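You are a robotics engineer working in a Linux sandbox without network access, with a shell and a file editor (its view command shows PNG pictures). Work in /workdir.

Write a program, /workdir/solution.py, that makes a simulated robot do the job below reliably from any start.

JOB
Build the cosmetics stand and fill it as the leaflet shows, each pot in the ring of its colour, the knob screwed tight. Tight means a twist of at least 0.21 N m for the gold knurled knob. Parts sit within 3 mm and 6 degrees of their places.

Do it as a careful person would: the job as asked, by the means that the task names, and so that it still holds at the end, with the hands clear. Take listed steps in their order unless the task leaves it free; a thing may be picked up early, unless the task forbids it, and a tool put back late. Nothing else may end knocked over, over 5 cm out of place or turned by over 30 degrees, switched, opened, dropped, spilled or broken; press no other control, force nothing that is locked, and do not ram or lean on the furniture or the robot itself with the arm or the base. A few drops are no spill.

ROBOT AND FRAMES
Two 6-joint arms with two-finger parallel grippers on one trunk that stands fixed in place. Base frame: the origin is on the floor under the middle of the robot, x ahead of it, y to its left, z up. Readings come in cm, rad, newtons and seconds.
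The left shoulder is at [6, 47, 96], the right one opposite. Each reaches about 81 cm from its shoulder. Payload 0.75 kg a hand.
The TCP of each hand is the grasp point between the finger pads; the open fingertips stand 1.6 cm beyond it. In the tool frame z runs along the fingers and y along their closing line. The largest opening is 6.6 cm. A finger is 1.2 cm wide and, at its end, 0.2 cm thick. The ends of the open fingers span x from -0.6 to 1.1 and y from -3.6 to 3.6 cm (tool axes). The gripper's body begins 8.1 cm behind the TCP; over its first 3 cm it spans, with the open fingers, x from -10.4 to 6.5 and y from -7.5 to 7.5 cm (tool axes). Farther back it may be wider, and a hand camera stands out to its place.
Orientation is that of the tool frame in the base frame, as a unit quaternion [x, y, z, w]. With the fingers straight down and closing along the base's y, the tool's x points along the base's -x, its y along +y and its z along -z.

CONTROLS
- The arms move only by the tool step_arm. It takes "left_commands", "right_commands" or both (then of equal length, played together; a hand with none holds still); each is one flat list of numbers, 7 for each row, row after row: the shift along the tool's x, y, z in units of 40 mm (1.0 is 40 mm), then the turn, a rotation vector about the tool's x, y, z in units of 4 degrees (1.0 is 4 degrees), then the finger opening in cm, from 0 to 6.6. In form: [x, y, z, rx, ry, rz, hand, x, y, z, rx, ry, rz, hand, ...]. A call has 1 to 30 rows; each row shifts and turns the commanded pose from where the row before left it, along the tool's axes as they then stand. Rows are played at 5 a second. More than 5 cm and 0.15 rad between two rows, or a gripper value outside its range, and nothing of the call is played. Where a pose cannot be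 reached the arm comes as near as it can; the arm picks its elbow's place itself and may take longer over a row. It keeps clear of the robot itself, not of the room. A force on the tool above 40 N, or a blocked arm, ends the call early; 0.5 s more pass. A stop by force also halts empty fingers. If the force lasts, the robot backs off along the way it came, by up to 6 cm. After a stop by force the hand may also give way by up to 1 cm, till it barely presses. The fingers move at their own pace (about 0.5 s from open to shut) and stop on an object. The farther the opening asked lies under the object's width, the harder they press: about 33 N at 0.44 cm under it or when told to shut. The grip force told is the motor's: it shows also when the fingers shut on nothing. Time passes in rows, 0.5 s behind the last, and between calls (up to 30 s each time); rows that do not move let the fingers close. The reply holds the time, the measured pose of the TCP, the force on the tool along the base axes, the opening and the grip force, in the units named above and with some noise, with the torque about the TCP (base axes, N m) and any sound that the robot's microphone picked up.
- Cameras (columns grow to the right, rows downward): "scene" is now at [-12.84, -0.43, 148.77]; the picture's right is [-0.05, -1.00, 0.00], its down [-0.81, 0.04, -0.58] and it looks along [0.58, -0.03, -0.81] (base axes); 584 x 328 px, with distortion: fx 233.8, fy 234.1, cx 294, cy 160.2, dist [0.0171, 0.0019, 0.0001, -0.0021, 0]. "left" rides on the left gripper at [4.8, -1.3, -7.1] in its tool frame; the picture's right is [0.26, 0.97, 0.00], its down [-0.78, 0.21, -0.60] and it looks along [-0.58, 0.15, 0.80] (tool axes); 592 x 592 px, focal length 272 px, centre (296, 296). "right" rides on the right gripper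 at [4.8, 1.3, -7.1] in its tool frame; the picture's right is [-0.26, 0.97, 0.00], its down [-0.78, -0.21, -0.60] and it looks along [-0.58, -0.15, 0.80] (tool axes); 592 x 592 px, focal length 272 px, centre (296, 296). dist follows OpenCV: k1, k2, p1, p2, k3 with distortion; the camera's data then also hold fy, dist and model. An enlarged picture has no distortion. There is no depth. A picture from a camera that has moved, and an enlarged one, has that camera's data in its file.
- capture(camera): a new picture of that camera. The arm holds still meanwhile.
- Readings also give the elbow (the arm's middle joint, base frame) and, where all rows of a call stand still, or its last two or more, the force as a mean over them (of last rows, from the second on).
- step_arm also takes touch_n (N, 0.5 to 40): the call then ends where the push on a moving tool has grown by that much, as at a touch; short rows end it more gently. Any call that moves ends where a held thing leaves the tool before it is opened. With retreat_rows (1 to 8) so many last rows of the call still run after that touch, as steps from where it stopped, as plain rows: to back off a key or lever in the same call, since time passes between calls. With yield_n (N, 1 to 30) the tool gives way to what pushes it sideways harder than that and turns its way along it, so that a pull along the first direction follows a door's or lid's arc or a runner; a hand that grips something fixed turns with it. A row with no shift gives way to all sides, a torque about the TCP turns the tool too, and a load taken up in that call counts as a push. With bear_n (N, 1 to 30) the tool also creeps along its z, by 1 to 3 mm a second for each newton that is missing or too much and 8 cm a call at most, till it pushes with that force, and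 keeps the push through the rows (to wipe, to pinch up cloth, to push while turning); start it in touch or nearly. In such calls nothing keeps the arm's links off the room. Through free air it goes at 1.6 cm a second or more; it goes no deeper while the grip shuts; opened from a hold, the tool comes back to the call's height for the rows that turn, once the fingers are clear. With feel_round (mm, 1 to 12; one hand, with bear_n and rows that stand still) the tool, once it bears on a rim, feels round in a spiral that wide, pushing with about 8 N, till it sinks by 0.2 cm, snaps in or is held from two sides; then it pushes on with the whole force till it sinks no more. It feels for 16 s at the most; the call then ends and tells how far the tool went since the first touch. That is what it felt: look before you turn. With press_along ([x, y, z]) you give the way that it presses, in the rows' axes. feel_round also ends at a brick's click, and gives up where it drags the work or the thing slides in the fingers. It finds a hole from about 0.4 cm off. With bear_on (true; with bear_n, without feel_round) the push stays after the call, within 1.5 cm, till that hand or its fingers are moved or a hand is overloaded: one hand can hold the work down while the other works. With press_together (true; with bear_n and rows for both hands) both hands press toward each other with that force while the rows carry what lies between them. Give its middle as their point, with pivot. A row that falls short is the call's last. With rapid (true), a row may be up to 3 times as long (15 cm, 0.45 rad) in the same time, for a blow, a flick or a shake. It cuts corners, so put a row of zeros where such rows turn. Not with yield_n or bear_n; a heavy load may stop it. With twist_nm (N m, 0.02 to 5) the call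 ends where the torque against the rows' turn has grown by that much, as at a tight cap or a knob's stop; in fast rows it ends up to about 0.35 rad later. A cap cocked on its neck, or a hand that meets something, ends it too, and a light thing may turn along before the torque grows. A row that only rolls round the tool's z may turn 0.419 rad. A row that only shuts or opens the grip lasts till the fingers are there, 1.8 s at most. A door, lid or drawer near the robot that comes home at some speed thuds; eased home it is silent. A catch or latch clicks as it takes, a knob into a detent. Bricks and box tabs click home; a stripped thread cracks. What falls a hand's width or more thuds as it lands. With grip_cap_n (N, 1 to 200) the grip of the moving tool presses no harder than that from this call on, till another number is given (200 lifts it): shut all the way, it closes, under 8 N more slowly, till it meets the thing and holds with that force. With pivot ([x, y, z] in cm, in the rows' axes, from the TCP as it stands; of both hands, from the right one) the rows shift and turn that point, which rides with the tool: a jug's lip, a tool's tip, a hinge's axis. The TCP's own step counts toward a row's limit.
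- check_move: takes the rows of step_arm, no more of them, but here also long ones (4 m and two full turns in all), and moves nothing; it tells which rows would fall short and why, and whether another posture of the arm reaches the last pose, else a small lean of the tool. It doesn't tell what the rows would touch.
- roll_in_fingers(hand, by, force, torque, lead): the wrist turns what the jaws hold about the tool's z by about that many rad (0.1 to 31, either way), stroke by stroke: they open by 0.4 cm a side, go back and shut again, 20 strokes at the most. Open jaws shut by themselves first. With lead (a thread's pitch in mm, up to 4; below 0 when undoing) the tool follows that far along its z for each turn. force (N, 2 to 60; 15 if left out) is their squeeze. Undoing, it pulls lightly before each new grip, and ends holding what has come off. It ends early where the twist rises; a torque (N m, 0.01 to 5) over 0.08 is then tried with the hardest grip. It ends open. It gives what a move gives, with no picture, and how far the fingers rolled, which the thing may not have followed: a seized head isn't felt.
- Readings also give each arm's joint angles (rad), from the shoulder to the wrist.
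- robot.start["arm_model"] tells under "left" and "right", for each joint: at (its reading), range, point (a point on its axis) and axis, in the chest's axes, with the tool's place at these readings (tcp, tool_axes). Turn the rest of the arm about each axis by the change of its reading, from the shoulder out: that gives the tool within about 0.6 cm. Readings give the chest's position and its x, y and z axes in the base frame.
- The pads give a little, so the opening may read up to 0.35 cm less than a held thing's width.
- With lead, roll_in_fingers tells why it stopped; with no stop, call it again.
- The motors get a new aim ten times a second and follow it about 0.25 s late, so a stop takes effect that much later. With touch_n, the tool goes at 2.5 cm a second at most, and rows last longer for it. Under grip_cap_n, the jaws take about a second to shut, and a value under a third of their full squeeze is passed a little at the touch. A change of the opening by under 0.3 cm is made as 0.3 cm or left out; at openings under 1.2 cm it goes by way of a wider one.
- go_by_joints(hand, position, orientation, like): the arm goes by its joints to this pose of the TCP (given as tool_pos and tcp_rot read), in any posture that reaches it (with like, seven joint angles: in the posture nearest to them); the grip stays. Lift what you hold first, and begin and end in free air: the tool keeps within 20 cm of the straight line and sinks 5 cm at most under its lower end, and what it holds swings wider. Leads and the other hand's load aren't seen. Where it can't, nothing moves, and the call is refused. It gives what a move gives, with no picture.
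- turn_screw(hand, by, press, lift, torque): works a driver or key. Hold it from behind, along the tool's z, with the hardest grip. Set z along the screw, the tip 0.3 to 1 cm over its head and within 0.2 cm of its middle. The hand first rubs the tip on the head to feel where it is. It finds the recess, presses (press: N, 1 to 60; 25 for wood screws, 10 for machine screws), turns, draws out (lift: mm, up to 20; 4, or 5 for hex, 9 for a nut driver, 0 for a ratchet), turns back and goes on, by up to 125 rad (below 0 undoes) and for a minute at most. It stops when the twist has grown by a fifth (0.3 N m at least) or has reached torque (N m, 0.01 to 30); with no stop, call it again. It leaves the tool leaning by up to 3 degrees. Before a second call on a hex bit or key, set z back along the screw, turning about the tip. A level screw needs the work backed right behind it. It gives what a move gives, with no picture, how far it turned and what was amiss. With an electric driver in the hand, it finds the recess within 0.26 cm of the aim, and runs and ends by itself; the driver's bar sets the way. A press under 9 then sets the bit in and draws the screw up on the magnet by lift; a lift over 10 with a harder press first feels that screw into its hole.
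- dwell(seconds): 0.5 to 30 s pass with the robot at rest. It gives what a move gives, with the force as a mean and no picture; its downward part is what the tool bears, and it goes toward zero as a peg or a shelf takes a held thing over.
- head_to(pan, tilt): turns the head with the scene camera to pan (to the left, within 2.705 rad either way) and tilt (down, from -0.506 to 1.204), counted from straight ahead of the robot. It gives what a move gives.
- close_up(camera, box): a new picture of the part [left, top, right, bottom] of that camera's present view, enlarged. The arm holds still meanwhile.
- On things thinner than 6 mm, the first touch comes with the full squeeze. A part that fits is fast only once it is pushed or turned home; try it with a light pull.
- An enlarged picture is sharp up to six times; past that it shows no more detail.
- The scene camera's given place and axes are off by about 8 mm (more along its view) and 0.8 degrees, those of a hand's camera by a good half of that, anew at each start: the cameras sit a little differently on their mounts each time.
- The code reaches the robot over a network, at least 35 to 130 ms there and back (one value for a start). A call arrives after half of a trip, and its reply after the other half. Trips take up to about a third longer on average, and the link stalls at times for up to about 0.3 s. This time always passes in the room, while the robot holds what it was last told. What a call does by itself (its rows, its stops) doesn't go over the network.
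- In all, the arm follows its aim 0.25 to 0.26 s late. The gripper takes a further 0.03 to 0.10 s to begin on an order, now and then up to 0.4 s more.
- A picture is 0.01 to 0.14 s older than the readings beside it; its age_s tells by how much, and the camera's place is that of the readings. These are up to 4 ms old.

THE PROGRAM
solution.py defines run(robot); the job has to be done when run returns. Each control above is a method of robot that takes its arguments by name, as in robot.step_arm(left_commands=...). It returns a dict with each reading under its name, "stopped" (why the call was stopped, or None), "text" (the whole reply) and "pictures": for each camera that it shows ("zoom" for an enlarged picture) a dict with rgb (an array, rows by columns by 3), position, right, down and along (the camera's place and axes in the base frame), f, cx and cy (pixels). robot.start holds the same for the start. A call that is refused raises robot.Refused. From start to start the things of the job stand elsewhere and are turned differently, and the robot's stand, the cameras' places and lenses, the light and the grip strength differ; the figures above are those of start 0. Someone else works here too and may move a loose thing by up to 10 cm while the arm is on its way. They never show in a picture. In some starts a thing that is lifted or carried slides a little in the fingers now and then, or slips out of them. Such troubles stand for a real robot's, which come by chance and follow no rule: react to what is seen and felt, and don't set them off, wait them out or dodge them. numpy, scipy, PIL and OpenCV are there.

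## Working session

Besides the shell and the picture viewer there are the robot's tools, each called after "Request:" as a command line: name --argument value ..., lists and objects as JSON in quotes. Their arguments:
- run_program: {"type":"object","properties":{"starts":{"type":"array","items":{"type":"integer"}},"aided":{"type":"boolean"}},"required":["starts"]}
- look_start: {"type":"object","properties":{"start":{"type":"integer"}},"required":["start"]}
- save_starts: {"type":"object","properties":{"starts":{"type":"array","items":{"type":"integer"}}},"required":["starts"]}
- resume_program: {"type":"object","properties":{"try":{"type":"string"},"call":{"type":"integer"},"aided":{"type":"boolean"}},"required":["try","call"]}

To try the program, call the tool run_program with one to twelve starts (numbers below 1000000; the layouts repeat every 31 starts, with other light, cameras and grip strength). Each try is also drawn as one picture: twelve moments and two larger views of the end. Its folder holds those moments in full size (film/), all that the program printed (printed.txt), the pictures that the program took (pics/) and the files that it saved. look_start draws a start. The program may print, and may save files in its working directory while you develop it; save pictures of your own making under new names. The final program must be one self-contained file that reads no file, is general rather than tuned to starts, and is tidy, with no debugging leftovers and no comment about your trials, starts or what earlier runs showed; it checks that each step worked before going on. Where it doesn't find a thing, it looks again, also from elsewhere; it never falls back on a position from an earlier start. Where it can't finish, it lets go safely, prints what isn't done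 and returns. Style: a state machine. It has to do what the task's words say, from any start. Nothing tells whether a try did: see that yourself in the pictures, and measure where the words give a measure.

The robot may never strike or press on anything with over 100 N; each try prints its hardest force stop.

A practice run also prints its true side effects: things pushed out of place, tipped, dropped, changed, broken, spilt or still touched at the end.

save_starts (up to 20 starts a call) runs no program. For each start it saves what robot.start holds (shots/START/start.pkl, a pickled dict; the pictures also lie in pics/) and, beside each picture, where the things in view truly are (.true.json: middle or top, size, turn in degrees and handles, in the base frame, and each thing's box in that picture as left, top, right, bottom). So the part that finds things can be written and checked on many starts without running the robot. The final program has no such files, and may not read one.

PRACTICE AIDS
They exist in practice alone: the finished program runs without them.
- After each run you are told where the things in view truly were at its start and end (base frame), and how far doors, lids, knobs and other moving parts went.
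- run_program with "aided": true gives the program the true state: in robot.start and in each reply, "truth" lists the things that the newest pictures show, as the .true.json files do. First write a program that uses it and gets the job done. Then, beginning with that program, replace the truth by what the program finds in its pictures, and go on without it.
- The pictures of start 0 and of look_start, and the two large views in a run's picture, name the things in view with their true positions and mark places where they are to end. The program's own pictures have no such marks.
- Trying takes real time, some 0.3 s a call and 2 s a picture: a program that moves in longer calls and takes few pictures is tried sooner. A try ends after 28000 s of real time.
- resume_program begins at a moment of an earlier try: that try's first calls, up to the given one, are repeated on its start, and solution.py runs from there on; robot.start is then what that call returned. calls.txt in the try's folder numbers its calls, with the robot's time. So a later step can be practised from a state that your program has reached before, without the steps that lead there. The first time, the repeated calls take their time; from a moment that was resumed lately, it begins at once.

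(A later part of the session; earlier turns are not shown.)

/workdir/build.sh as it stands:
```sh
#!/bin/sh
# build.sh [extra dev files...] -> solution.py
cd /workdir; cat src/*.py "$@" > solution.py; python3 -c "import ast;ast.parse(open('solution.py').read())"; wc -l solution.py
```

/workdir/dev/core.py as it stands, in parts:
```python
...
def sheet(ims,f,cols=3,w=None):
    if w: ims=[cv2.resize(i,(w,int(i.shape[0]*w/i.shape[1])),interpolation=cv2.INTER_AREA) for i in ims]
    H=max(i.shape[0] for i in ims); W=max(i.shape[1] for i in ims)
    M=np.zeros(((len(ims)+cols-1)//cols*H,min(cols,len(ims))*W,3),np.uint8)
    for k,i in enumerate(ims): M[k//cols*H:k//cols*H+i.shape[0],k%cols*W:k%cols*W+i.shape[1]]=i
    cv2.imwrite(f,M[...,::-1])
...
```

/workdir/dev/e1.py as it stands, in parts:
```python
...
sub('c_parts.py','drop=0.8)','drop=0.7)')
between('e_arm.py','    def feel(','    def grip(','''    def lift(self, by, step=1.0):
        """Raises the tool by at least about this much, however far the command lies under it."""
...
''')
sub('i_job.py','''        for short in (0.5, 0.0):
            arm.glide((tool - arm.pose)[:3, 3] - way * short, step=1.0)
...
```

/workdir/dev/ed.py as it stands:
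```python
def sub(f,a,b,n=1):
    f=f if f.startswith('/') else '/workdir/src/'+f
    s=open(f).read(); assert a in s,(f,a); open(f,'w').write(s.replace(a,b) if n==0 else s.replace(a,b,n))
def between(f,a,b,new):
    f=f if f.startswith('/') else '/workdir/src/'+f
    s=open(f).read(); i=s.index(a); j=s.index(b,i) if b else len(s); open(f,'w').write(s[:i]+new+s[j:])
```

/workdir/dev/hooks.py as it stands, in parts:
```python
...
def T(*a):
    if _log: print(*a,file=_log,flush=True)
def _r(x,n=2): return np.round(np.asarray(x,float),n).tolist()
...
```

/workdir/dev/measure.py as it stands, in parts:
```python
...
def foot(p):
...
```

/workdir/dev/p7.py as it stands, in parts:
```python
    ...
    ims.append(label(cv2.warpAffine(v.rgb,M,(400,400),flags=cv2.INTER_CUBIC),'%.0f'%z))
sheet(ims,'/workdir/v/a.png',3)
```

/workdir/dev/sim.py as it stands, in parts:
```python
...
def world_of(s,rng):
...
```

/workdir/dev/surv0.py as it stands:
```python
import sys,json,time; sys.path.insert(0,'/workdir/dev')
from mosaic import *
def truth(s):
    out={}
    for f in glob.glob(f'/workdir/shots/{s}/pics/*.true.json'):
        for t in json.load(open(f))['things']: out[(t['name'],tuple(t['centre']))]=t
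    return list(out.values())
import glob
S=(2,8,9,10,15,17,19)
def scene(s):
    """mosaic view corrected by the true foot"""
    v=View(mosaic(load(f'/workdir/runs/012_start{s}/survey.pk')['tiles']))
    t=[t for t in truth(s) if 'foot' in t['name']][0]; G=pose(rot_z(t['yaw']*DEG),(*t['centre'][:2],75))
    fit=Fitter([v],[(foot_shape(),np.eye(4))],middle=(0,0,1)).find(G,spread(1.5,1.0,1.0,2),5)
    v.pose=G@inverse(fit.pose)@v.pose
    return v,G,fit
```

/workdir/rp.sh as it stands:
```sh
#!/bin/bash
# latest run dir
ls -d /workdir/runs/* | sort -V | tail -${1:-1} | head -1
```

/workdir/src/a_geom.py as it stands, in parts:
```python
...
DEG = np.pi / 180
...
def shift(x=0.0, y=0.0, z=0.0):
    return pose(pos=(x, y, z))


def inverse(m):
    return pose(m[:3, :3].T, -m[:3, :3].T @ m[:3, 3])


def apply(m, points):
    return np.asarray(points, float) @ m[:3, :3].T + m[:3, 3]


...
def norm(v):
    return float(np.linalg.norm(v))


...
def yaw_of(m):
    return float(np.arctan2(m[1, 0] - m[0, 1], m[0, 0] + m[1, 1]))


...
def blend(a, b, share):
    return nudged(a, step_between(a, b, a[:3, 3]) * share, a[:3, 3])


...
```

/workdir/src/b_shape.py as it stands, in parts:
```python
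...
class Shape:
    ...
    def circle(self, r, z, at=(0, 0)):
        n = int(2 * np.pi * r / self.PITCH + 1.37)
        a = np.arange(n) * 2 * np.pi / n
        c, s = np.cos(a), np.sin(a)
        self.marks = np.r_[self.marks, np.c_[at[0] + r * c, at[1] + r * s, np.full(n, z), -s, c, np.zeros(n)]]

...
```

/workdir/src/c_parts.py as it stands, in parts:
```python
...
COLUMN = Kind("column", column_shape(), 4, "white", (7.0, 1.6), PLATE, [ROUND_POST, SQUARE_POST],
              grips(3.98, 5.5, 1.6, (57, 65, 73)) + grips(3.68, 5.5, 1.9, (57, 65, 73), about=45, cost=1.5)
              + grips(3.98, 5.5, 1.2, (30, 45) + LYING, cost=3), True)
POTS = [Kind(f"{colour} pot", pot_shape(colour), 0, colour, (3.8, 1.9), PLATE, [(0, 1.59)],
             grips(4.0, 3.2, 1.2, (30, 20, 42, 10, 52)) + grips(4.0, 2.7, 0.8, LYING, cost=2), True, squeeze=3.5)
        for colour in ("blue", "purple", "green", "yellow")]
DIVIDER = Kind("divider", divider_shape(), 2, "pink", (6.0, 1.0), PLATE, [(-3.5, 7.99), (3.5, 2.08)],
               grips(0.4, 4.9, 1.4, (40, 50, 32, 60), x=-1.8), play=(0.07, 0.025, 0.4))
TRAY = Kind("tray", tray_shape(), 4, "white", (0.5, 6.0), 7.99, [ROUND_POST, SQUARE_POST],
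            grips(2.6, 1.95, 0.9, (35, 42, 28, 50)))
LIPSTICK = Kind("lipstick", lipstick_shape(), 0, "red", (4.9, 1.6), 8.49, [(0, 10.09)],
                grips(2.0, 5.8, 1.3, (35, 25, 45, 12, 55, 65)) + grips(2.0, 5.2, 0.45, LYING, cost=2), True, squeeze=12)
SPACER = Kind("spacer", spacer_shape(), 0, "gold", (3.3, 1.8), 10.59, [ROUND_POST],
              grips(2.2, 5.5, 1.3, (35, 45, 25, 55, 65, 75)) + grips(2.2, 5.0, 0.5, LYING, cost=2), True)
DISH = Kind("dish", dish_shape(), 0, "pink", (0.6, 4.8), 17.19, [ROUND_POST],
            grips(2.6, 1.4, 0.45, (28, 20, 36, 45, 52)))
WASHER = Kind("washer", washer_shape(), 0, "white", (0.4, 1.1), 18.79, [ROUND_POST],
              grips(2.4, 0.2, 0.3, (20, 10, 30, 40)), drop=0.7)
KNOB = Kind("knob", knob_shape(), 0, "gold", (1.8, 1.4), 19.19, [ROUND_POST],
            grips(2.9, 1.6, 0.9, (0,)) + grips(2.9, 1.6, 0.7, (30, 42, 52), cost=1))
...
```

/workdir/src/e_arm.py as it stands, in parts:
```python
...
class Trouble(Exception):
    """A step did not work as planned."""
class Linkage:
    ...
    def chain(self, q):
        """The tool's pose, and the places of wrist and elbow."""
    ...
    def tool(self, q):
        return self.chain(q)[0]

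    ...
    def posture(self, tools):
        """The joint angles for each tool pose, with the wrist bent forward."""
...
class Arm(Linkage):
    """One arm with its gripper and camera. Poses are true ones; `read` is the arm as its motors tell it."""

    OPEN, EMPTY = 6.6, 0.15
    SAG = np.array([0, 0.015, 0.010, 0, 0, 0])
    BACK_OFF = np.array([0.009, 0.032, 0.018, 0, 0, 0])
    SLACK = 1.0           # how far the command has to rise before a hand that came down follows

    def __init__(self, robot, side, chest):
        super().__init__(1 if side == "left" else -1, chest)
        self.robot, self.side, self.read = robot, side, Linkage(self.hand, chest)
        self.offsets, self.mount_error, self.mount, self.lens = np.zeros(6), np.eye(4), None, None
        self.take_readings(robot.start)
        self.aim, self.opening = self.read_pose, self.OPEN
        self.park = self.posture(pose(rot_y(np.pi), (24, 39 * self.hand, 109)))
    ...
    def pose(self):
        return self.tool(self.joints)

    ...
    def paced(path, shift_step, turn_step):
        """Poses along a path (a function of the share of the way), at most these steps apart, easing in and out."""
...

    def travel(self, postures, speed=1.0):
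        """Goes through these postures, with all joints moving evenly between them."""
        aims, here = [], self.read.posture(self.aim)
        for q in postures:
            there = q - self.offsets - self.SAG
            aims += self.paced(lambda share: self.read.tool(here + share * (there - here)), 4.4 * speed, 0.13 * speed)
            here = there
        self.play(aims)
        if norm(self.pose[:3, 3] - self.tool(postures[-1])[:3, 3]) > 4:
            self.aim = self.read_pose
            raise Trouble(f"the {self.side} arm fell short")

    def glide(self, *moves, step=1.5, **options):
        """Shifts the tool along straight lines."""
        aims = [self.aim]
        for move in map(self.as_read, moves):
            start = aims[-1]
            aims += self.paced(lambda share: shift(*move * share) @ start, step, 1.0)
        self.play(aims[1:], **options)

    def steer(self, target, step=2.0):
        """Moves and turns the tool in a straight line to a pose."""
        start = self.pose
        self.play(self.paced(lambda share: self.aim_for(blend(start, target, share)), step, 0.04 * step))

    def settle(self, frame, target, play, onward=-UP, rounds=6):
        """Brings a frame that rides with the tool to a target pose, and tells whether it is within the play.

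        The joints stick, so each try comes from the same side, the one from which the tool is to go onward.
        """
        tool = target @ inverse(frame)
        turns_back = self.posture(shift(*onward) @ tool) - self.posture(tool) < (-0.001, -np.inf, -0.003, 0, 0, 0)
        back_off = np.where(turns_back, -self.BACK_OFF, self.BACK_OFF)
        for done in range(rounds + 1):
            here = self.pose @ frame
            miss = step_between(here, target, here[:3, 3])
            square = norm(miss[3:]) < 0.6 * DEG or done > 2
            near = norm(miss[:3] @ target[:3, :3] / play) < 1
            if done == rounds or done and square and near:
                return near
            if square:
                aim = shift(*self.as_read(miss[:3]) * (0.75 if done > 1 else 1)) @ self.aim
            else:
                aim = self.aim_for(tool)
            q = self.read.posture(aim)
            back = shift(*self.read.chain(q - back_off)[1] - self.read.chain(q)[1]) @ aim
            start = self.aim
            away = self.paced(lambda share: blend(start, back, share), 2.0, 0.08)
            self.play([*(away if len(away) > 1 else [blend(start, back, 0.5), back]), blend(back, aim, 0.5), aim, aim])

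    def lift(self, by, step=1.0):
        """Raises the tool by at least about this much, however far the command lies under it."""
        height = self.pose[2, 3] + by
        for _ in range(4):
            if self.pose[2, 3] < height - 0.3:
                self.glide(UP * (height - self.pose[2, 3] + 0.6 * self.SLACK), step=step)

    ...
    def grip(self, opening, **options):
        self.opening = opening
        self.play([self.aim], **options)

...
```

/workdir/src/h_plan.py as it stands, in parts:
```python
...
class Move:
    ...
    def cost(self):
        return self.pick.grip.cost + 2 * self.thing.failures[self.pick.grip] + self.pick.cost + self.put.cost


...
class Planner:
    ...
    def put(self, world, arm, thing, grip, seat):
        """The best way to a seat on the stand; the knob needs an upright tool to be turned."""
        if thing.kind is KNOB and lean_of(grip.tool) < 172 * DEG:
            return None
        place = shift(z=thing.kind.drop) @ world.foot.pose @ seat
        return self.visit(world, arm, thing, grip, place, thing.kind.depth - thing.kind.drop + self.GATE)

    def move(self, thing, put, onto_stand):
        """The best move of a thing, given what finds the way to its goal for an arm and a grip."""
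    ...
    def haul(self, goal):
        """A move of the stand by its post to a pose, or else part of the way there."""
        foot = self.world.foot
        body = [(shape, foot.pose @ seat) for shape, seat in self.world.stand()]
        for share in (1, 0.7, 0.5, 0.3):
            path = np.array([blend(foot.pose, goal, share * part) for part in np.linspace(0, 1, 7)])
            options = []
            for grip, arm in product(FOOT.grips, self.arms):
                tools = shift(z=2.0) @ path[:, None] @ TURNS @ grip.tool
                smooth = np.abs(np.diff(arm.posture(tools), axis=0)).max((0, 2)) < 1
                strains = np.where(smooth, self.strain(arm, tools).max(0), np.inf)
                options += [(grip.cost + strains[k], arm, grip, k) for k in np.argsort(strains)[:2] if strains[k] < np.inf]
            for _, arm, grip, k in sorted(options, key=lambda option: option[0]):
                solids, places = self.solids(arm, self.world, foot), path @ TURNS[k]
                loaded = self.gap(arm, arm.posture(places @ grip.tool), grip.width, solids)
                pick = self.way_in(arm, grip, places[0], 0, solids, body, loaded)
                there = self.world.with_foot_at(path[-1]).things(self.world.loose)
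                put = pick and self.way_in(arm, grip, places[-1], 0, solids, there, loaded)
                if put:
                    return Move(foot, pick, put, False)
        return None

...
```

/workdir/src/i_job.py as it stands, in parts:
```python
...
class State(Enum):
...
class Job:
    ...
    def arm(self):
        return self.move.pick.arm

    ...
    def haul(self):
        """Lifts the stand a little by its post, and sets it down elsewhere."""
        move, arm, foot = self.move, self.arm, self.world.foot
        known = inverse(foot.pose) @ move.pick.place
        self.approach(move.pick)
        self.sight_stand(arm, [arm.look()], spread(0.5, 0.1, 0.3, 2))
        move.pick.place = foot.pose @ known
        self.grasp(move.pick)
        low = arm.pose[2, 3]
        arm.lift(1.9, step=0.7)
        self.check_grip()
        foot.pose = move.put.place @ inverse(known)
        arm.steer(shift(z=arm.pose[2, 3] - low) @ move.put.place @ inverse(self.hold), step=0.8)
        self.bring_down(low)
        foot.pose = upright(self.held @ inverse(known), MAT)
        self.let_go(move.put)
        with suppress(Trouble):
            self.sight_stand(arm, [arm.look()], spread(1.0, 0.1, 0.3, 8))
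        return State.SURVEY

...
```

```bash
cd /workdir; grep -E "play|grip" runs/028_start0/trace.txt | cut -c1-200
```

```text
     play 12 [24.05, 38.2, 109.87] q [0.426, -0.531, 1.932, -0.023, 1.717, 0.424] lag [-9.0, -16.0, 18.0, 7.0, 12.0, -12.0] F [6.0, -3.0, 4.0] [-0.19, -0.21, -0.02]
     play 12 [41.36, -3.7, 103.85] q [0.965, 0.354, 1.257, -0.225, 1.005, 0.417] lag [5.0, 9.0, -3.0, -13.0, 2.0, 27.0] F [-3.0, -5.0, 0.0] [-0.17, 0.2, -0.09]
     play 5 [42.67, -2.71, 99.05] q [0.96, 0.454, 1.25, -0.241, 0.953, 0.435] lag [-1.0, 12.0, -12.0, -1.0, 6.0, 17.0] F [-8.0, -10.0, -1.0] [-0.22, 0.18, -0.07]
     play 5 [42.97, -2.73, 99.31] q [0.955, 0.459, 1.232, -0.237, 0.965, 0.426] lag [1.0, 12.0, -10.0, -4.0, 3.0, 22.0] F [-8.0, -10.0, -1.0] [-0.29, 0.08, -0.05]
     play 5 [44.11, -1.89, 97.06] q [0.946, 0.522, 1.204, -0.237, 0.93, 0.424] lag [1.0, 10.0, -5.0, -5.0, 1.0, 23.0] F [-7.0, -10.0, -1.0] [-0.22, 0.09, -0.08]
     play 2 [44.24, -1.68, 96.56] q [0.946, 0.532, 1.204, -0.237, 0.918, 0.426] lag [2.0, 10.0, -2.0, -8.0, -1.0, 25.0] F [-6.0, -9.0, 1.0] [-0.17, 0.21, -0.06]
     play 2 [44.32, -1.54, 96.29] q [0.946, 0.538, 1.204, -0.237, 0.908, 0.428] lag [2.0, 10.0, -1.0, -10.0, 2.0, 28.0] F [-3.0, -4.0, 2.0] [-0.16, 0.24, -0.09]
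     play 1 [44.4, -1.55, 96.3] q [0.944, 0.538, 1.204, -0.239, 0.904, 0.428] lag [3.0, 10.0, -2.0, -11.0, 7.0, 30.0] F [1.0, 0.0, 6.0] [-0.24, 0.36, -0.1]
   grip 0.0 -> 0.71 33.4 tool moved [0.08, -0.01, 0.01]
     play 6 [44.04, -1.9, 96.8] q [0.944, 0.545, 1.164, -0.222, 0.983, 0.408] lag [4.0, -11.0, -19.0, -15.0, -2.0, 27.0] F [-12.0, -14.0, -12.0] [0.12, -0.24, 0.07]
     play 5 [44.04, -1.85, 98.27] q [0.944, 0.545, 1.11, -0.213, 1.042, 0.394] lag [5.0, -18.0, -23.0, -14.0, 1.0, 25.0] F [-9.0, -12.0, -14.0] [0.16, -0.27, 0.05]
     play 5 [44.1, -1.77, 98.46] q [0.944, 0.545, 1.105, -0.213, 1.044, 0.394] lag [5.0, -19.0, -16.0, -16.0, -2.0, 27.0] F [-8.0, -12.0, -14.0] [0.13, -0.24, 0.06]
     play 1 [44.13, -1.71, 98.39] q [0.944, 0.545, 1.107, -0.213, 1.04, 0.394] lag [4.0, -24.0, -5.0, -16.0, -2.0, 27.0] F [6.0, 8.0, -7.0] [-0.29, 0.04, -0.09]
     play 1 [44.05, -1.83, 98.06] q [0.944, 0.545, 1.117, -0.213, 1.035, 0.394] lag [2.0, -30.0, -3.0, -14.0, -4.0, 26.0] F [7.0, 10.0, -8.0] [-0.32, 0.11, -0.08]
     play 1 [44.16, -2.17, 97.53] q [0.939, 0.545, 1.133, -0.211, 1.028, 0.391] lag [4.0, -42.0, 2.0, -15.0, -9.0, 26.0] F [9.0, 16.0, -8.0] [-0.31, 0.06, -0.05]
     play 1 [44.08, -2.43, 96.99] q [0.937, 0.545, 1.148, -0.211, 1.021, 0.389] lag [2.0, -49.0, -2.0, -14.0, -6.0, 25.0] F [14.0, 19.0, -10.0] [-0.28, 0.05, -0.03]
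     play 1 [44.04, -2.54, 96.72] q [0.935, 0.543, 1.161, -0.211, 1.012, 0.387] lag [-0.0, -57.0, 3.0, -15.0, -6.0, 24.0] F [18.0, 26.0, -7.0] [-0.26, 0.07, -0.04]
     play 1 [44.05, -2.73, 96.63] q [0.934, 0.536, 1.175, -0.208, 1.005, 0.384] lag [-2.0, -61.0, 8.0, -14.0, -7.0, 23.0] F [18.0, 26.0, -8.0] [-0.21, 0.08, 0.0]
     play 1 [43.97, -3.05, 96.51] q [0.93, 0.527, 1.194, -0.208, 0.997, 0.38] lag [-2.0, -62.0, 6.0, -18.0, -9.0, 28.0] F [19.0, 28.0, -8.0] [-0.23, 0.08, -0.01]
     play 1 [43.91, -3.28, 96.41] q [0.929, 0.52, 1.206, -0.206, 0.991, 0.377] lag [-4.0, -65.0, 7.0, -15.0, -10.0, 26.0] F [20.0, 29.0, -8.0] [-0.24, 0.08, -0.03]
     play 1 [43.88, -3.42, 96.35] q [0.927, 0.513, 1.222, -0.204, 0.983, 0.377] lag [0.0, 0.0, 0.0, 0.0, 0.0, 0.0] F [-1.0, -3.0, -3.0] [0.28, 0.11, 0.07]
```

```bash
cd /workdir/dev; cat > e2.py <<'E'
from ed import *
between('e_arm.py','    def travel(','    def glide(','''    def sweep(self, postures, speed):
        """Steps the command through these postures, with all joints moving evenly between them."""
        aims, here = [], self.read.posture(self.aim)
        for there in postures:
            aims += self.paced(lambda share: self.read.tool(here + share * (there - here)), 4.4 * speed, 0.13 * speed)
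            here = there
        self.play(aims)

    def travel(self, postures):
        """Goes through these true postures."""
        self.sweep(np.array(postures) - self.offsets - self.SAG, 1.0)
        if norm(self.pose[:3, 3] - self.tool(postures[-1])[:3, 3]) > 4:
            self.aim = self.read_pose
            raise Trouble(f"the {self.side} arm fell short")

''')
between('e_arm.py','    def steer(','    def settle(','''    def heave(self, target):
        """Takes a heavy load straight to a pose, in low hops.

        Shoulder and elbow rise together and sink together: if one lifted the load while the other gave way,
        their friction would read as a collision.
        """
        way = self.posture(np.array([blend(self.pose, target, share) for share in np.linspace(0, 1, 61)]))
        hops = np.cumsum(np.abs(np.diff(way, axis=0) / self.HOP).max(1))
        for there in way[1 + np.searchsorted(hops, np.linspace(0, hops[-1], int(hops[-1]) + 2)[1:])]:
            here = self.joints
            middle = (here + there) / 2
            raised = np.where(self.BAND > 0, np.minimum(here, there), middle)
            top = self.posture(shift(*self.chain(raised)[1] - self.chain(middle)[1]) @ self.tool(middle))
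            self.sweep(np.array([here - self.BAND, top - self.BAND, top, there]) - here + self.read.posture(self.aim), 0.35)

''')
sub('e_arm.py','''    SLACK = 1.0 ''','''    BAND = np.array([0, 0.045, 0.02, 0, 0, 0])       # how far a command turns back before a loaded joint follows
    HOP = np.array([0.1, 0.06, 0.12, 0.4, 0.4, 0.4])
    SLACK = 1.0 ''')
sub('i_job.py','''arm.steer(shift(z=arm.pose[2, 3] - low) @ move.put.place @ inverse(self.hold), step=0.8)''','''arm.heave(shift(z=arm.pose[2, 3] - low) @ move.put.place @ inverse(self.hold))''')
sub('i_job.py','arm.lift(1.9, step=0.7)','arm.lift(1.6, step=0.7)')
sub('h_plan.py','''options += [(grip.cost + strains[k], arm, grip, k) for k in np.argsort(strains)[:2] if strains[k] < np.inf]''','''cost = grip.cost + 2 * foot.failures[grip] + strains
                options += [(cost[k], arm, grip, k) for k in np.argsort(cost)[:2] if cost[k] < np.inf]''')
E
python3 e2.py; cat > opt.py <<'E'
def _p(job):
    for t in job.world.parts:
        if t.seat is not None and t.kind in (WASHER,DISH): t.seat=shift(z=t.kind.level)
    pl=Arm.play
    def play(self,aims,**k):
        try: pl(self,aims,**k)
        finally:
            L=self.robot.last
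            if job.hold is not None and job.thing is job.world.foot: T('     play',len(aims),_r(self.pose[:3,3]),'lag',_r((self.read.posture(self.aim)-self.read.posture(self.read_pose))*1000,0),'F',_r(L[self.side+'_wrist_force'],0))
    Arm.play=play
OPT=dict(resume='/workdir/runs/024_start0/snap/0845_SURVEY.pk',patch=_p,stop=lambda j,s: s is State.SCREW or s is State.RECOVER)
E
cd ..; ./build.sh dev/hooks.py
```

```text
2415 solution.py
```

Request:
resume_program --try "024_start0" --call 845

```text
start 0: the program ran to its end; ended at 1203 s after 18 calls; force stops 1, the hardest at 40 N; side effects: tiers foot is still touched; tiers lipstick3 does not stay where it was left; tiers tray does not stay where it was left; tiers fin1 does not stay where it was left; tiers spacer does not stay where it was left; tiers foot does not stay where it was left; picture: runs/029_start0/film.png
truly, at the start (base frame, cm): cream stand foot middle [53.0, 0.8, 85.3], turned -90.0 degrees; grooved cream column middle [33.5, -10.9, 77.5], turned -56.0 degrees; small green pot middle [42.1, -43.9, 76.1], turned -174.0 degrees; pink divider middle [60.0, -14.2, 78.0], turned 0.0 degrees; red lipstick middle [34.4, -23.0, 77.6], turned -51.0 degrees; small blue pot middle [39.8, -32.1, 77.1], turned -166.0 degrees; pink divider middle [60.0, -18.2, 78.0], turned 0.0 degrees; red lipstick middle [53.4, -21.6, 78.6], turned 158.0 degrees; small yellow pot middle [37.0, 1.3, 77.1], turned 24.0 degrees; pink divider middle [60.0, -22.2, 78.0], turned 0.0 degrees; red lipstick middle [62.3, -41.4, 77.6], turned 100.0 degrees; small purple pot middle [50.0, -28.5, 77.1], turned -101.0 degrees; pink divider middle [60.0, -26.2, 78.0], turned 0.0 degrees; red lipstick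 middle [42.0, -21.3, 78.6], turned -35.0 degrees; cream lipstick tray middle [64.0, 33.4, 76.3], turned 35.0 degrees; gold spacer middle [53.3, -11.7, 78.3], turned -80.0 degrees
truly, at the end (base frame, cm): cream stand foot middle [43.7, -2.2, 86.7], turned 34.0 degrees; pink divider middle [40.4, 2.1, 80.3], turned -55.0 degrees; red lipstick middle [44.7, 2.7, 88.2], turned 55.0 degrees; small blue pot middle [37.8, -1.5, 79.7], turned -101.0 degrees; pink divider middle [38.9, -5.5, 80.7], turned 35.0 degrees; small yellow pot middle [42.3, -8.1, 79.8], turned 162.0 degrees; red lipstick middle [38.9, -1.3, 88.6], turned 179.0 degrees; pink divider middle [47.8, 0.4, 80.1], turned -145.0 degrees; red lipstick middle [42.9, -7.1, 88.7], turned 135.0 degrees; cream lipstick tray middle [43.7, -2.3, 85.7], turned 34.0 degrees; pink top dish middle [44.0, -1.9, 94.4], turned -149.0 degrees; white knob washer middle [44.1, -1.9, 95.4], turned -55.0 degrees; gold knurled knob middle [37.9, 10.6, 76.3], turned 162.0 degrees; green parts board middle [51.5, 0.8, 75.2], turned -90.0 degrees; small yellow t-shirt middle [54.1, 0.7, 70.3], its own corners (two of the hem, then the upper outer ends) [[31.0, 17.4, 70.3], [31.0, -15.9, 70.3], [65.6, -24.5, 70.4], [65.6, 26.0, 70.4]], the middle of its top edge [74.4, 0.7, 70.3], 100% lying open; cosmetics stand leaflet middle [83.2, -6.5, 87.3], turned -97.0 degrees
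haul: the right arm stopped: stopped in row 9 (right hand): the force on the tool passed its limit at 40 N (the readings are from after the stop); the commanded pose is now the measured one
not done: 1 x knob
```

```bash
cd /workdir; cat runs/029_start0/trace.txt | cut -c1-170
```

```text
resumed /workdir/runs/024_start0/snap/0845_SURVEY.pk time 1179.9
SURVEY c845 t1180 real0 
CHOOSE c852 t1183 real5 
HAUL c852 t1183 real5 HAUL r30 to (44,-18) +0
   fit001 foot m0.82 n827 moved [0.19, -0.2, 0.04] [-0.4, -0.0, 0.3] doubt mm [0.35, 0.22, 0.28]
   settle True rounds 2 miss [-0.04, -0.0, 0.01] [-0.0, -0.4, -0.1]
   glide c857 [1.01, 0.75, -2.27] got [1.08, 0.62, -2.18] F [-6.0, -9.0, -1.0] w 2.42 
   glide c858 [0.17, 0.31, -0.61] got [0.22, 0.28, -0.59] F [-7.0, -11.0, -0.0] w 2.42 
   glide c859 [0.07, 0.12, -0.28] got [0.06, 0.1, -0.28] F [-8.0, -11.0, -0.0] w 2.42 
   grip 0.0 -> 0.71 33.7 tool moved [0.02, 0.05, -0.01]
     play 6 [44.12, -1.83, 96.61] lag [4.0, -9.0, -22.0, -13.0, 2.0, 26.0] F [-10.0, -14.0, -12.0]
   glide c861 [0.0, 0.0, 2.2] got [-0.21, -0.22, 0.42] F [-10.0, -14.0, -12.0] w 0.71 
     play 5 [44.12, -1.8, 97.9] lag [5.0, -17.0, -22.0, -12.0, -1.0, 25.0] F [-8.0, -12.0, -15.0]
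   glide c862 [0.0, 0.0, 1.78] got [0.0, 0.04, 1.29] F [-8.0, -12.0, -15.0] w 0.71 
     play 14 [43.99, -2.35, 97.67] lag [0.0, 0.0, 0.0, 0.0, 0.0, 0.0] F [0.0, 1.0, -6.0]
  TROUBLE the right arm stopped: stopped in row 9 (right hand): the force on the tool passed its limit at 40 N (the readings are from after the stop); the commanded pose 
RECOVER c863 t1203 real36 
END c863 t1203 real36
```

```bash
cd /workdir/dev; cat > opt.py <<'E'
def _p(job):
    for t in job.world.parts:
        if t.seat is not None and t.kind in (WASHER,DISH): t.seat=shift(z=t.kind.level)
    pl=Arm.play; cnt=[0]
    def play(self,aims,**k):
        if not (job.hold is not None and job.thing is job.world.foot): return pl(self,aims,**k)
        for a in aims:
            try: pl(self,[a],**k)
            finally:
                L=self.robot.last; cnt[0]+=1
                T('     row',_r(self.pose[:3,3]),'q',_r(self.read.posture(self.read_pose)[[1,2,4]]*1000,0),'aim',_r(self.read.posture(a)[[1,2,4]]*1000,0),'F',_r(L[self.side+'_wrist_force'],0))
        if cnt[0]>35: raise Trouble('x')
    Arm.play=play
OPT=dict(resume='/workdir/runs/024_start0/snap/0845_SURVEY.pk',patch=_p,stop=lambda j,s: s is State.SCREW or s is State.RECOVER)
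E
cd ..; ./build.sh dev/hooks.py
```

```text
2415 solution.py
```

Request:
resume_program --try "024_start0" --call 845

```text
start 0: the program ran to its end; ended at 1215 s after 34 calls; force stops 1, the hardest at 40 N; side effects: tiers foot is still touched; tiers lipstick3 does not stay where it was left; tiers tray does not stay where it was left; tiers fin1 does not stay where it was left; tiers spacer does not stay where it was left; tiers foot does not stay where it was left; picture: runs/030_start0/film.png
truly, at the start (base frame, cm): cream stand foot middle [53.0, 0.8, 85.3], turned -90.0 degrees; grooved cream column middle [33.5, -10.9, 77.5], turned -56.0 degrees; small green pot middle [42.1, -43.9, 76.1], turned -174.0 degrees; pink divider middle [60.0, -14.2, 78.0], turned 0.0 degrees; red lipstick middle [34.4, -23.0, 77.6], turned -51.0 degrees; small blue pot middle [39.8, -32.1, 77.1], turned -166.0 degrees; pink divider middle [60.0, -18.2, 78.0], turned 0.0 degrees; red lipstick middle [53.4, -21.6, 78.6], turned 158.0 degrees; small yellow pot middle [37.0, 1.3, 77.1], turned 24.0 degrees; pink divider middle [60.0, -22.2, 78.0], turned 0.0 degrees; red lipstick middle [62.3, -41.4, 77.6], turned 100.0 degrees; small purple pot middle [50.0, -28.5, 77.1], turned -101.0 degrees; pink divider middle [60.0, -26.2, 78.0], turned 0.0 degrees; red lipstick middle [42.0, -21.3, 78.6], turned -35.0 degrees; cream lipstick tray middle [64.0, 33.4, 76.3], turned 35.0 degrees; gold spacer middle [53.3, -11.7, 78.3], turned -80.0 degrees
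truly, at the end (base frame, cm): cream stand foot middle [43.9, -1.7, 87.1], turned 34.0 degrees; pink divider middle [40.8, 2.7, 80.7], turned -55.0 degrees; red lipstick middle [44.9, 3.2, 88.7], turned 55.0 degrees; small blue pot middle [38.2, -0.9, 80.0], turned -102.0 degrees; pink divider middle [39.2, -4.9, 80.9], turned 35.0 degrees; small yellow pot middle [42.7, -7.5, 80.1], turned 162.0 degrees; red lipstick middle [39.1, -0.8, 88.9], turned 179.0 degrees; pink divider middle [48.2, 1.0, 80.6], turned -145.0 degrees; red lipstick middle [43.0, -6.6, 89.0], turned 134.0 degrees; cream lipstick tray middle [43.9, -1.8, 86.1], turned 34.0 degrees; pink top dish middle [44.1, -1.5, 94.7], turned -150.0 degrees; white knob washer middle [44.1, -1.5, 95.7], turned -55.0 degrees; gold knurled knob middle [37.9, 10.6, 76.3], turned 162.0 degrees; green parts board middle [51.5, 0.8, 75.2], turned -90.0 degrees; small yellow t-shirt middle [54.1, 0.7, 70.3], its own corners (two of the hem, then the upper outer ends) [[31.0, 17.4, 70.3], [31.0, -15.9, 70.3], [65.6, -24.5, 70.4], [65.6, 26.0, 70.4]], the middle of its top edge [74.4, 0.7, 70.3], 100% lying open; cosmetics stand leaflet middle [83.2, -6.5, 87.3], turned -97.0 degrees
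haul: the right arm stopped: stopped in row 1 (right hand): the force on the tool passed its limit at 40 N (the readings are from after the stop); the commanded pose is now the measured one
not done: 1 x knob
```

```bash
cd /workdir; cat $(./rp.sh)/trace.txt | grep -E "row|TROUBLE|glide" | cut -c1-150
```

```text
   glide c858 [1.06, 0.86, -2.22] got [1.12, 0.85, -2.0] F [-8.0, -11.0, -0.0] w 2.42 
   glide c859 [0.18, 0.19, -0.73] got [0.26, 0.23, -0.65] F [-7.0, -10.0, 0.0] w 2.42 
   glide c860 [0.04, 0.05, -0.35] got [0.06, 0.11, -0.27] F [-6.0, -7.0, 1.0] w 2.42 
     row [44.36, -1.58, 96.25] q [536.0, 1208.0, 903.0] aim [542.0, 1205.0, 904.0] F [-10.0, -13.0, -1.0]
     row [44.36, -1.58, 96.26] q [539.0, 1200.0, 913.0] aim [540.0, 1197.0, 915.0] F [-9.0, -12.0, -5.0]
     row [44.27, -1.74, 96.24] q [540.0, 1195.0, 929.0] aim [536.0, 1184.0, 931.0] F [-8.0, -11.0, -8.0]
     row [44.13, -1.86, 96.28] q [540.0, 1190.0, 946.0] aim [533.0, 1171.0, 947.0] F [-11.0, -14.0, -11.0]
     row [44.09, -1.91, 96.31] q [541.0, 1187.0, 953.0] aim [531.0, 1162.0, 958.0] F [-10.0, -14.0, -12.0]
     row [44.08, -1.9, 96.35] q [541.0, 1184.0, 957.0] aim [530.0, 1158.0, 963.0] F [-9.0, -14.0, -12.0]
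   glide c867 [0.0, 0.0, 2.2] got [-0.28, -0.33, 0.1] F [-9.0, -14.0, -12.0] w 0.71 
     row [44.09, -1.91, 96.44] q [541.0, 1182.0, 960.0] aim [529.0, 1154.0, 967.0] F [-10.0, -13.0, -14.0]
     row [44.1, -1.88, 96.76] q [541.0, 1170.0, 972.0] aim [527.0, 1144.0, 978.0] F [-10.0, -12.0, -14.0]
     row [44.09, -1.88, 97.07] q [542.0, 1157.0, 989.0] aim [525.0, 1130.0, 994.0] F [-8.0, -11.0, -14.0]
     row [44.11, -1.86, 97.49] q [541.0, 1144.0, 1004.0] aim [523.0, 1116.0, 1010.0] F [-7.0, -9.0, -14.0]
     row [44.12, -1.88, 97.79] q [541.0, 1134.0, 1015.0] aim [522.0, 1105.0, 1021.0] F [-6.0, -8.0, -14.0]
     row [44.12, -1.88, 97.84] q [541.0, 1133.0, 1016.0] aim [522.0, 1100.0, 1026.0] F [-7.0, -9.0, -15.0]
   glide c873 [0.0, 0.0, 2.1] got [0.04, 0.03, 1.49] F [-7.0, -9.0, -15.0] w 0.71 
     row [44.15, -1.86, 98.02] q [541.0, 1125.0, 1023.0] aim [517.0, 1099.0, 1026.0] F [-2.0, -4.0, -14.0]
     row [44.18, -1.8, 98.27] q [542.0, 1117.0, 1029.0] aim [507.0, 1094.0, 1026.0] F [1.0, 1.0, -15.0]
     row [44.27, -1.64, 98.55] q [541.0, 1112.0, 1025.0] aim [492.0, 1087.0, 1026.0] F [4.0, 4.0, -17.0]
     row [44.4, -1.51, 98.84] q [540.0, 1106.0, 1021.0] aim [481.0, 1083.0, 1026.0] F [15.0, 20.0, -13.0]
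     row [44.33, -1.57, 98.87] q [539.0, 1105.0, 1027.0] aim [477.0, 1081.0, 1026.0] F [8.0, 10.0, -19.0]
     row [44.08, -1.98, 98.06] q [547.0, 1110.0, 1049.0] aim [450.0, 1081.0, 1050.0] F [-1.0, -2.0, -7.0]
  TROUBLE the right arm stopped: stopped in row 1 (right hand): the force on the tool passed its limit at 40 N (the readings are from after the stop);
```

```bash
cd /workdir/dev
cat sim.py; ls; ls ../runs | grep -E "^012"; python3 - <<'E'
import json,glob
f=glob.glob('/workdir/shots/0/pics/*scene*.true.json'); print(f); print(open(f[0]).read()[:500])
E
```

```text
"""offline planner test on the true layouts"""
from surv0 import *
def world_of(s,rng):
    T=truth(s); W=World()
    def named(n): 
        out=[]
        for t in T:
            if (t['name'].endswith(n) or n=='tray' and n in t['name']) and all(norm(np.subtract(t['centre'],o['centre']))>.5 for o in out): out.append(t)
        return out
    dv=sorted(named('divider'),key=lambda t:-t['centre'][1]); a=(dv[0]['yaw']*DEG+np.pi/2)%np.pi-np.pi/2
    a=bearing(np.subtract(dv[0]['centre'],dv[-1]['centre']))-np.pi/2
    W.mat=pose(rot_z(a),np.r_[dv[0]['centre'][:2],75]-rot_z(a)@RACKS[0])
    f=named('foot')[0]; W.foot.pose=pose(rot_z(f['yaw']*DEG),(*f['centre'][:2],75))
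    W.rings=dict(zip([p.colour for p in POTS],rng.permutation(4)))
    for kind in dict.fromkeys(t.kind for t in W.parts):
        ths=[t for t in W.parts if t.kind is kind]; tr=named(kind.name)
        for k,th in enumerate(ths):
            if kind is DIVIDER: th.pose=W.holders(kind)[k]; continue
            if k<len(tr):
                t=tr[k]; c=np.array(t['centre'])
                if t['tilt']>60: rot=rot_z(t['yaw']*DEG)@rot_y(t['tilt']*DEG)
                elif t['tilt']>2: rot=rot_of(np.cross(UP,W.off_mat(c)[1])*t['tilt']*DEG)@rot_z(t['yaw']*DEG)
                else: rot=rot_z(t['yaw']*DEG)
                th.pose=pose(rot,c-rot[:,2]*kind.height/2)
            elif kind is WASHER: th.pose=W.holders(kind)[0]
            else:
                at={DISH:(-11,35,0),KNOB:(-13,10,0),TRAY:(12,33,0),COLUMN:(-12,-11,0),SPACER:(2,-12,0)}.get(kind,(0,-35,0))
                th.pose=W.mat@shift(*at)
                while W.crowded(kind,th.pose) and False: th.pose=shift(y=1)@th.pose
    return W
class FakeArm(Arm):
    joints=None
def arms_of(s):
    rd=load(f'/workdir/shots/{s}/start.pkl'); R=type('R',(),dict(start=rd)); A=[FakeArm(R,side,rd['chest position']) for side in('left','right')]
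    for a in A: a.joints=a.park
    return A
def describe(m):
    g=m.pick.grip; t=round(180-lean_of(g.tool)/DEG)
    if m.thing.kind is FOOT:
        return 'HAUL%s(%.0f,%.0f %+.0f)'%(m.pick.arm.side[0],*m.put.place[:2,3],wrap(yaw_of(m.put.place)-yaw_of(m.pick.place))/DEG)
    return '%s%s:%s%d/%.1f'%('' if m.onto_stand else 'ASIDE-',m.thing.kind.name[:3],m.pick.arm.side[0],t,m.cost)
def go(W,A,arm,tool,opening):
    r=Planner(W,A).route(arm,arm.joints,arm.posture(tool),opening)
    if not r: raise Trouble('no way')
def sim(s,W=None):
    rng=np.random.default_rng(s); W=W or world_of(s,rng); A=arms_of(s); out=[]; t0=time.time(); tr=0
    while W.due() and len(out)<45:
        t=time.time(); m=Planner(W,A).next_move(W.due()); t=time.time()-t
        if not m: out.append('STUCK '+str([(t.kind.name,t.pose[:3,3].round(0).tolist(),round(lean_of(t.pose)/DEG)) for t in W.due()])); break
        out.append(describe(m)+('[%.0fs]'%t if t>4 else '')); arm=m.pick.arm; th=m.thing; t=time.time()
        try:
            if th is W.foot: W.foot.pose=m.put.place@inverse(m.pick.place)@W.foot.pose
            else:
                th.pose=shift(z=-th.kind.drop*m.onto_stand)@m.put.place
                if m.onto_stand: th.seat=min(W.seats(th.kind),key=lambda x:apart(W.foot.pose@x,m.put.place)[0])
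            arm.joints=arm.posture(shift(*m.put.back)@m.put.tool); go(W,A,arm,arm.tool(arm.park),m.put.opening)
        except Trouble as e:
            out.append('TROUBLE '+str(e)); break
        tr+=time.time()-t
    print(s,'%.0fs(route %.0f)'%(time.time()-t0,tr),len(out),' '.join(out),flush=True)
    return W
if __name__=='__main__':
    for s in sys.argv[1:]: sim(int(s))
__pycache__
cal1.pk
cal1.py
cal2.py
cal3.py
core.py
d1.py
d1b.py
d2.py
d3.py
d4.py
d5.py
dims.py
e1.py
e2.py
ed.py
hooks.py
jid.py
jq.py
jq2.py
layouts.py
lib0.py
measure.py
mosaic.py
opt.py
p1.py
p2.py
p3.py
p4.py
p5.py
p6.py
p7.py
rect.py
run_cal.py
sim.py
simfrom.py
surv0.py
t1.py
t2.py
t3.py
t4.py
t5.py
t6.py
tfind.py
tr.sh
vf.py
x1.py
012_start10
012_start13
012_start15
012_start17
012_start19
012_start2
012_start8
012_start9
['/workdir/shots/0/pics/000_scene.true.json']
{"time_s": 0.0, "things": [{"name": "cream stand foot", "centre": [53.0, 0.8, 85.3], "size": [19.1, 19.1, 20.6], "yaw": -90.0, "tilt": 0, "foot_top_z": [75.0, 95.6], "box": [259, 95, 305, 152]}, {"name": "grooved cream column", "centre": [33.5, -10.9, 77.5], "size": [4.0, 4.0, 7.0], "yaw": -56.0, "tilt": 0, "foot_top_z": [74.0, 81.0], "box": [311, 159, 323, 177]}, {"name": "small green pot", "centre": [42.1, -43.9, 76.1], "size": [4.0, 4.0, 4.2], "yaw": -174.0, "tilt": 0, "foot_top_z": [74.0, 78
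```

```bash
cd /workdir/dev; cat > l2.py <<'E'
from sim import *
ims=[]
for s in range(20):
    W=world_of(s,np.random.default_rng(s)); T=truth(s); im=np.full((240,440,3),255,np.uint8)
    P=lambda p:(int(220-p[1]*4),int(240-(p[0]-18)*4))
    cv2.polylines(im,[np.array([P(p) for p in apply(W.mat,[(a*15.45,b*38.95,0) for a,b in((1,1),(1,-1),(-1,-1),(-1,1))])])],True,(0,160,0))
    cv2.circle(im,P(W.foot.pose[:3,3]),38,(0,0,0),1)
    for y in(47,-47): cv2.circle(im,P((6,y)),51*4,(200,200,200),1)
    names=[t['name'] for t in T]
    for t in W.parts:
        real=any(n.endswith(t.kind.name) for n in names) or t.kind in(DIVIDER,WASHER)
        col={COLUMN:(0,0,0),LIPSTICK:(220,0,0),TRAY:(120,120,120),SPACER:(200,160,0),DISH:(255,130,180),KNOB:(255,120,0)}.get(t.kind,(0,0,255) if t.kind in POTS else(150,0,150))
        if real: cv2.fillConvexPoly(im,cv2.convexHull(np.array([P(p) for p in apply(t.pose,t.kind.outline)])),col)
    cv2.putText(im,'%d foot %.0f,%.0f mat %.0f,%.0f %.0f'%(s,*W.foot.pose[:2,3],*W.mat[:2,3],yaw_of(W.mat)/DEG),(3,235),0,.5,(0,0,0)); ims.append(im)
sheet(ims,'/workdir/v/a.png',4)
E
python3 l2.py
```

```text
(no output)
```

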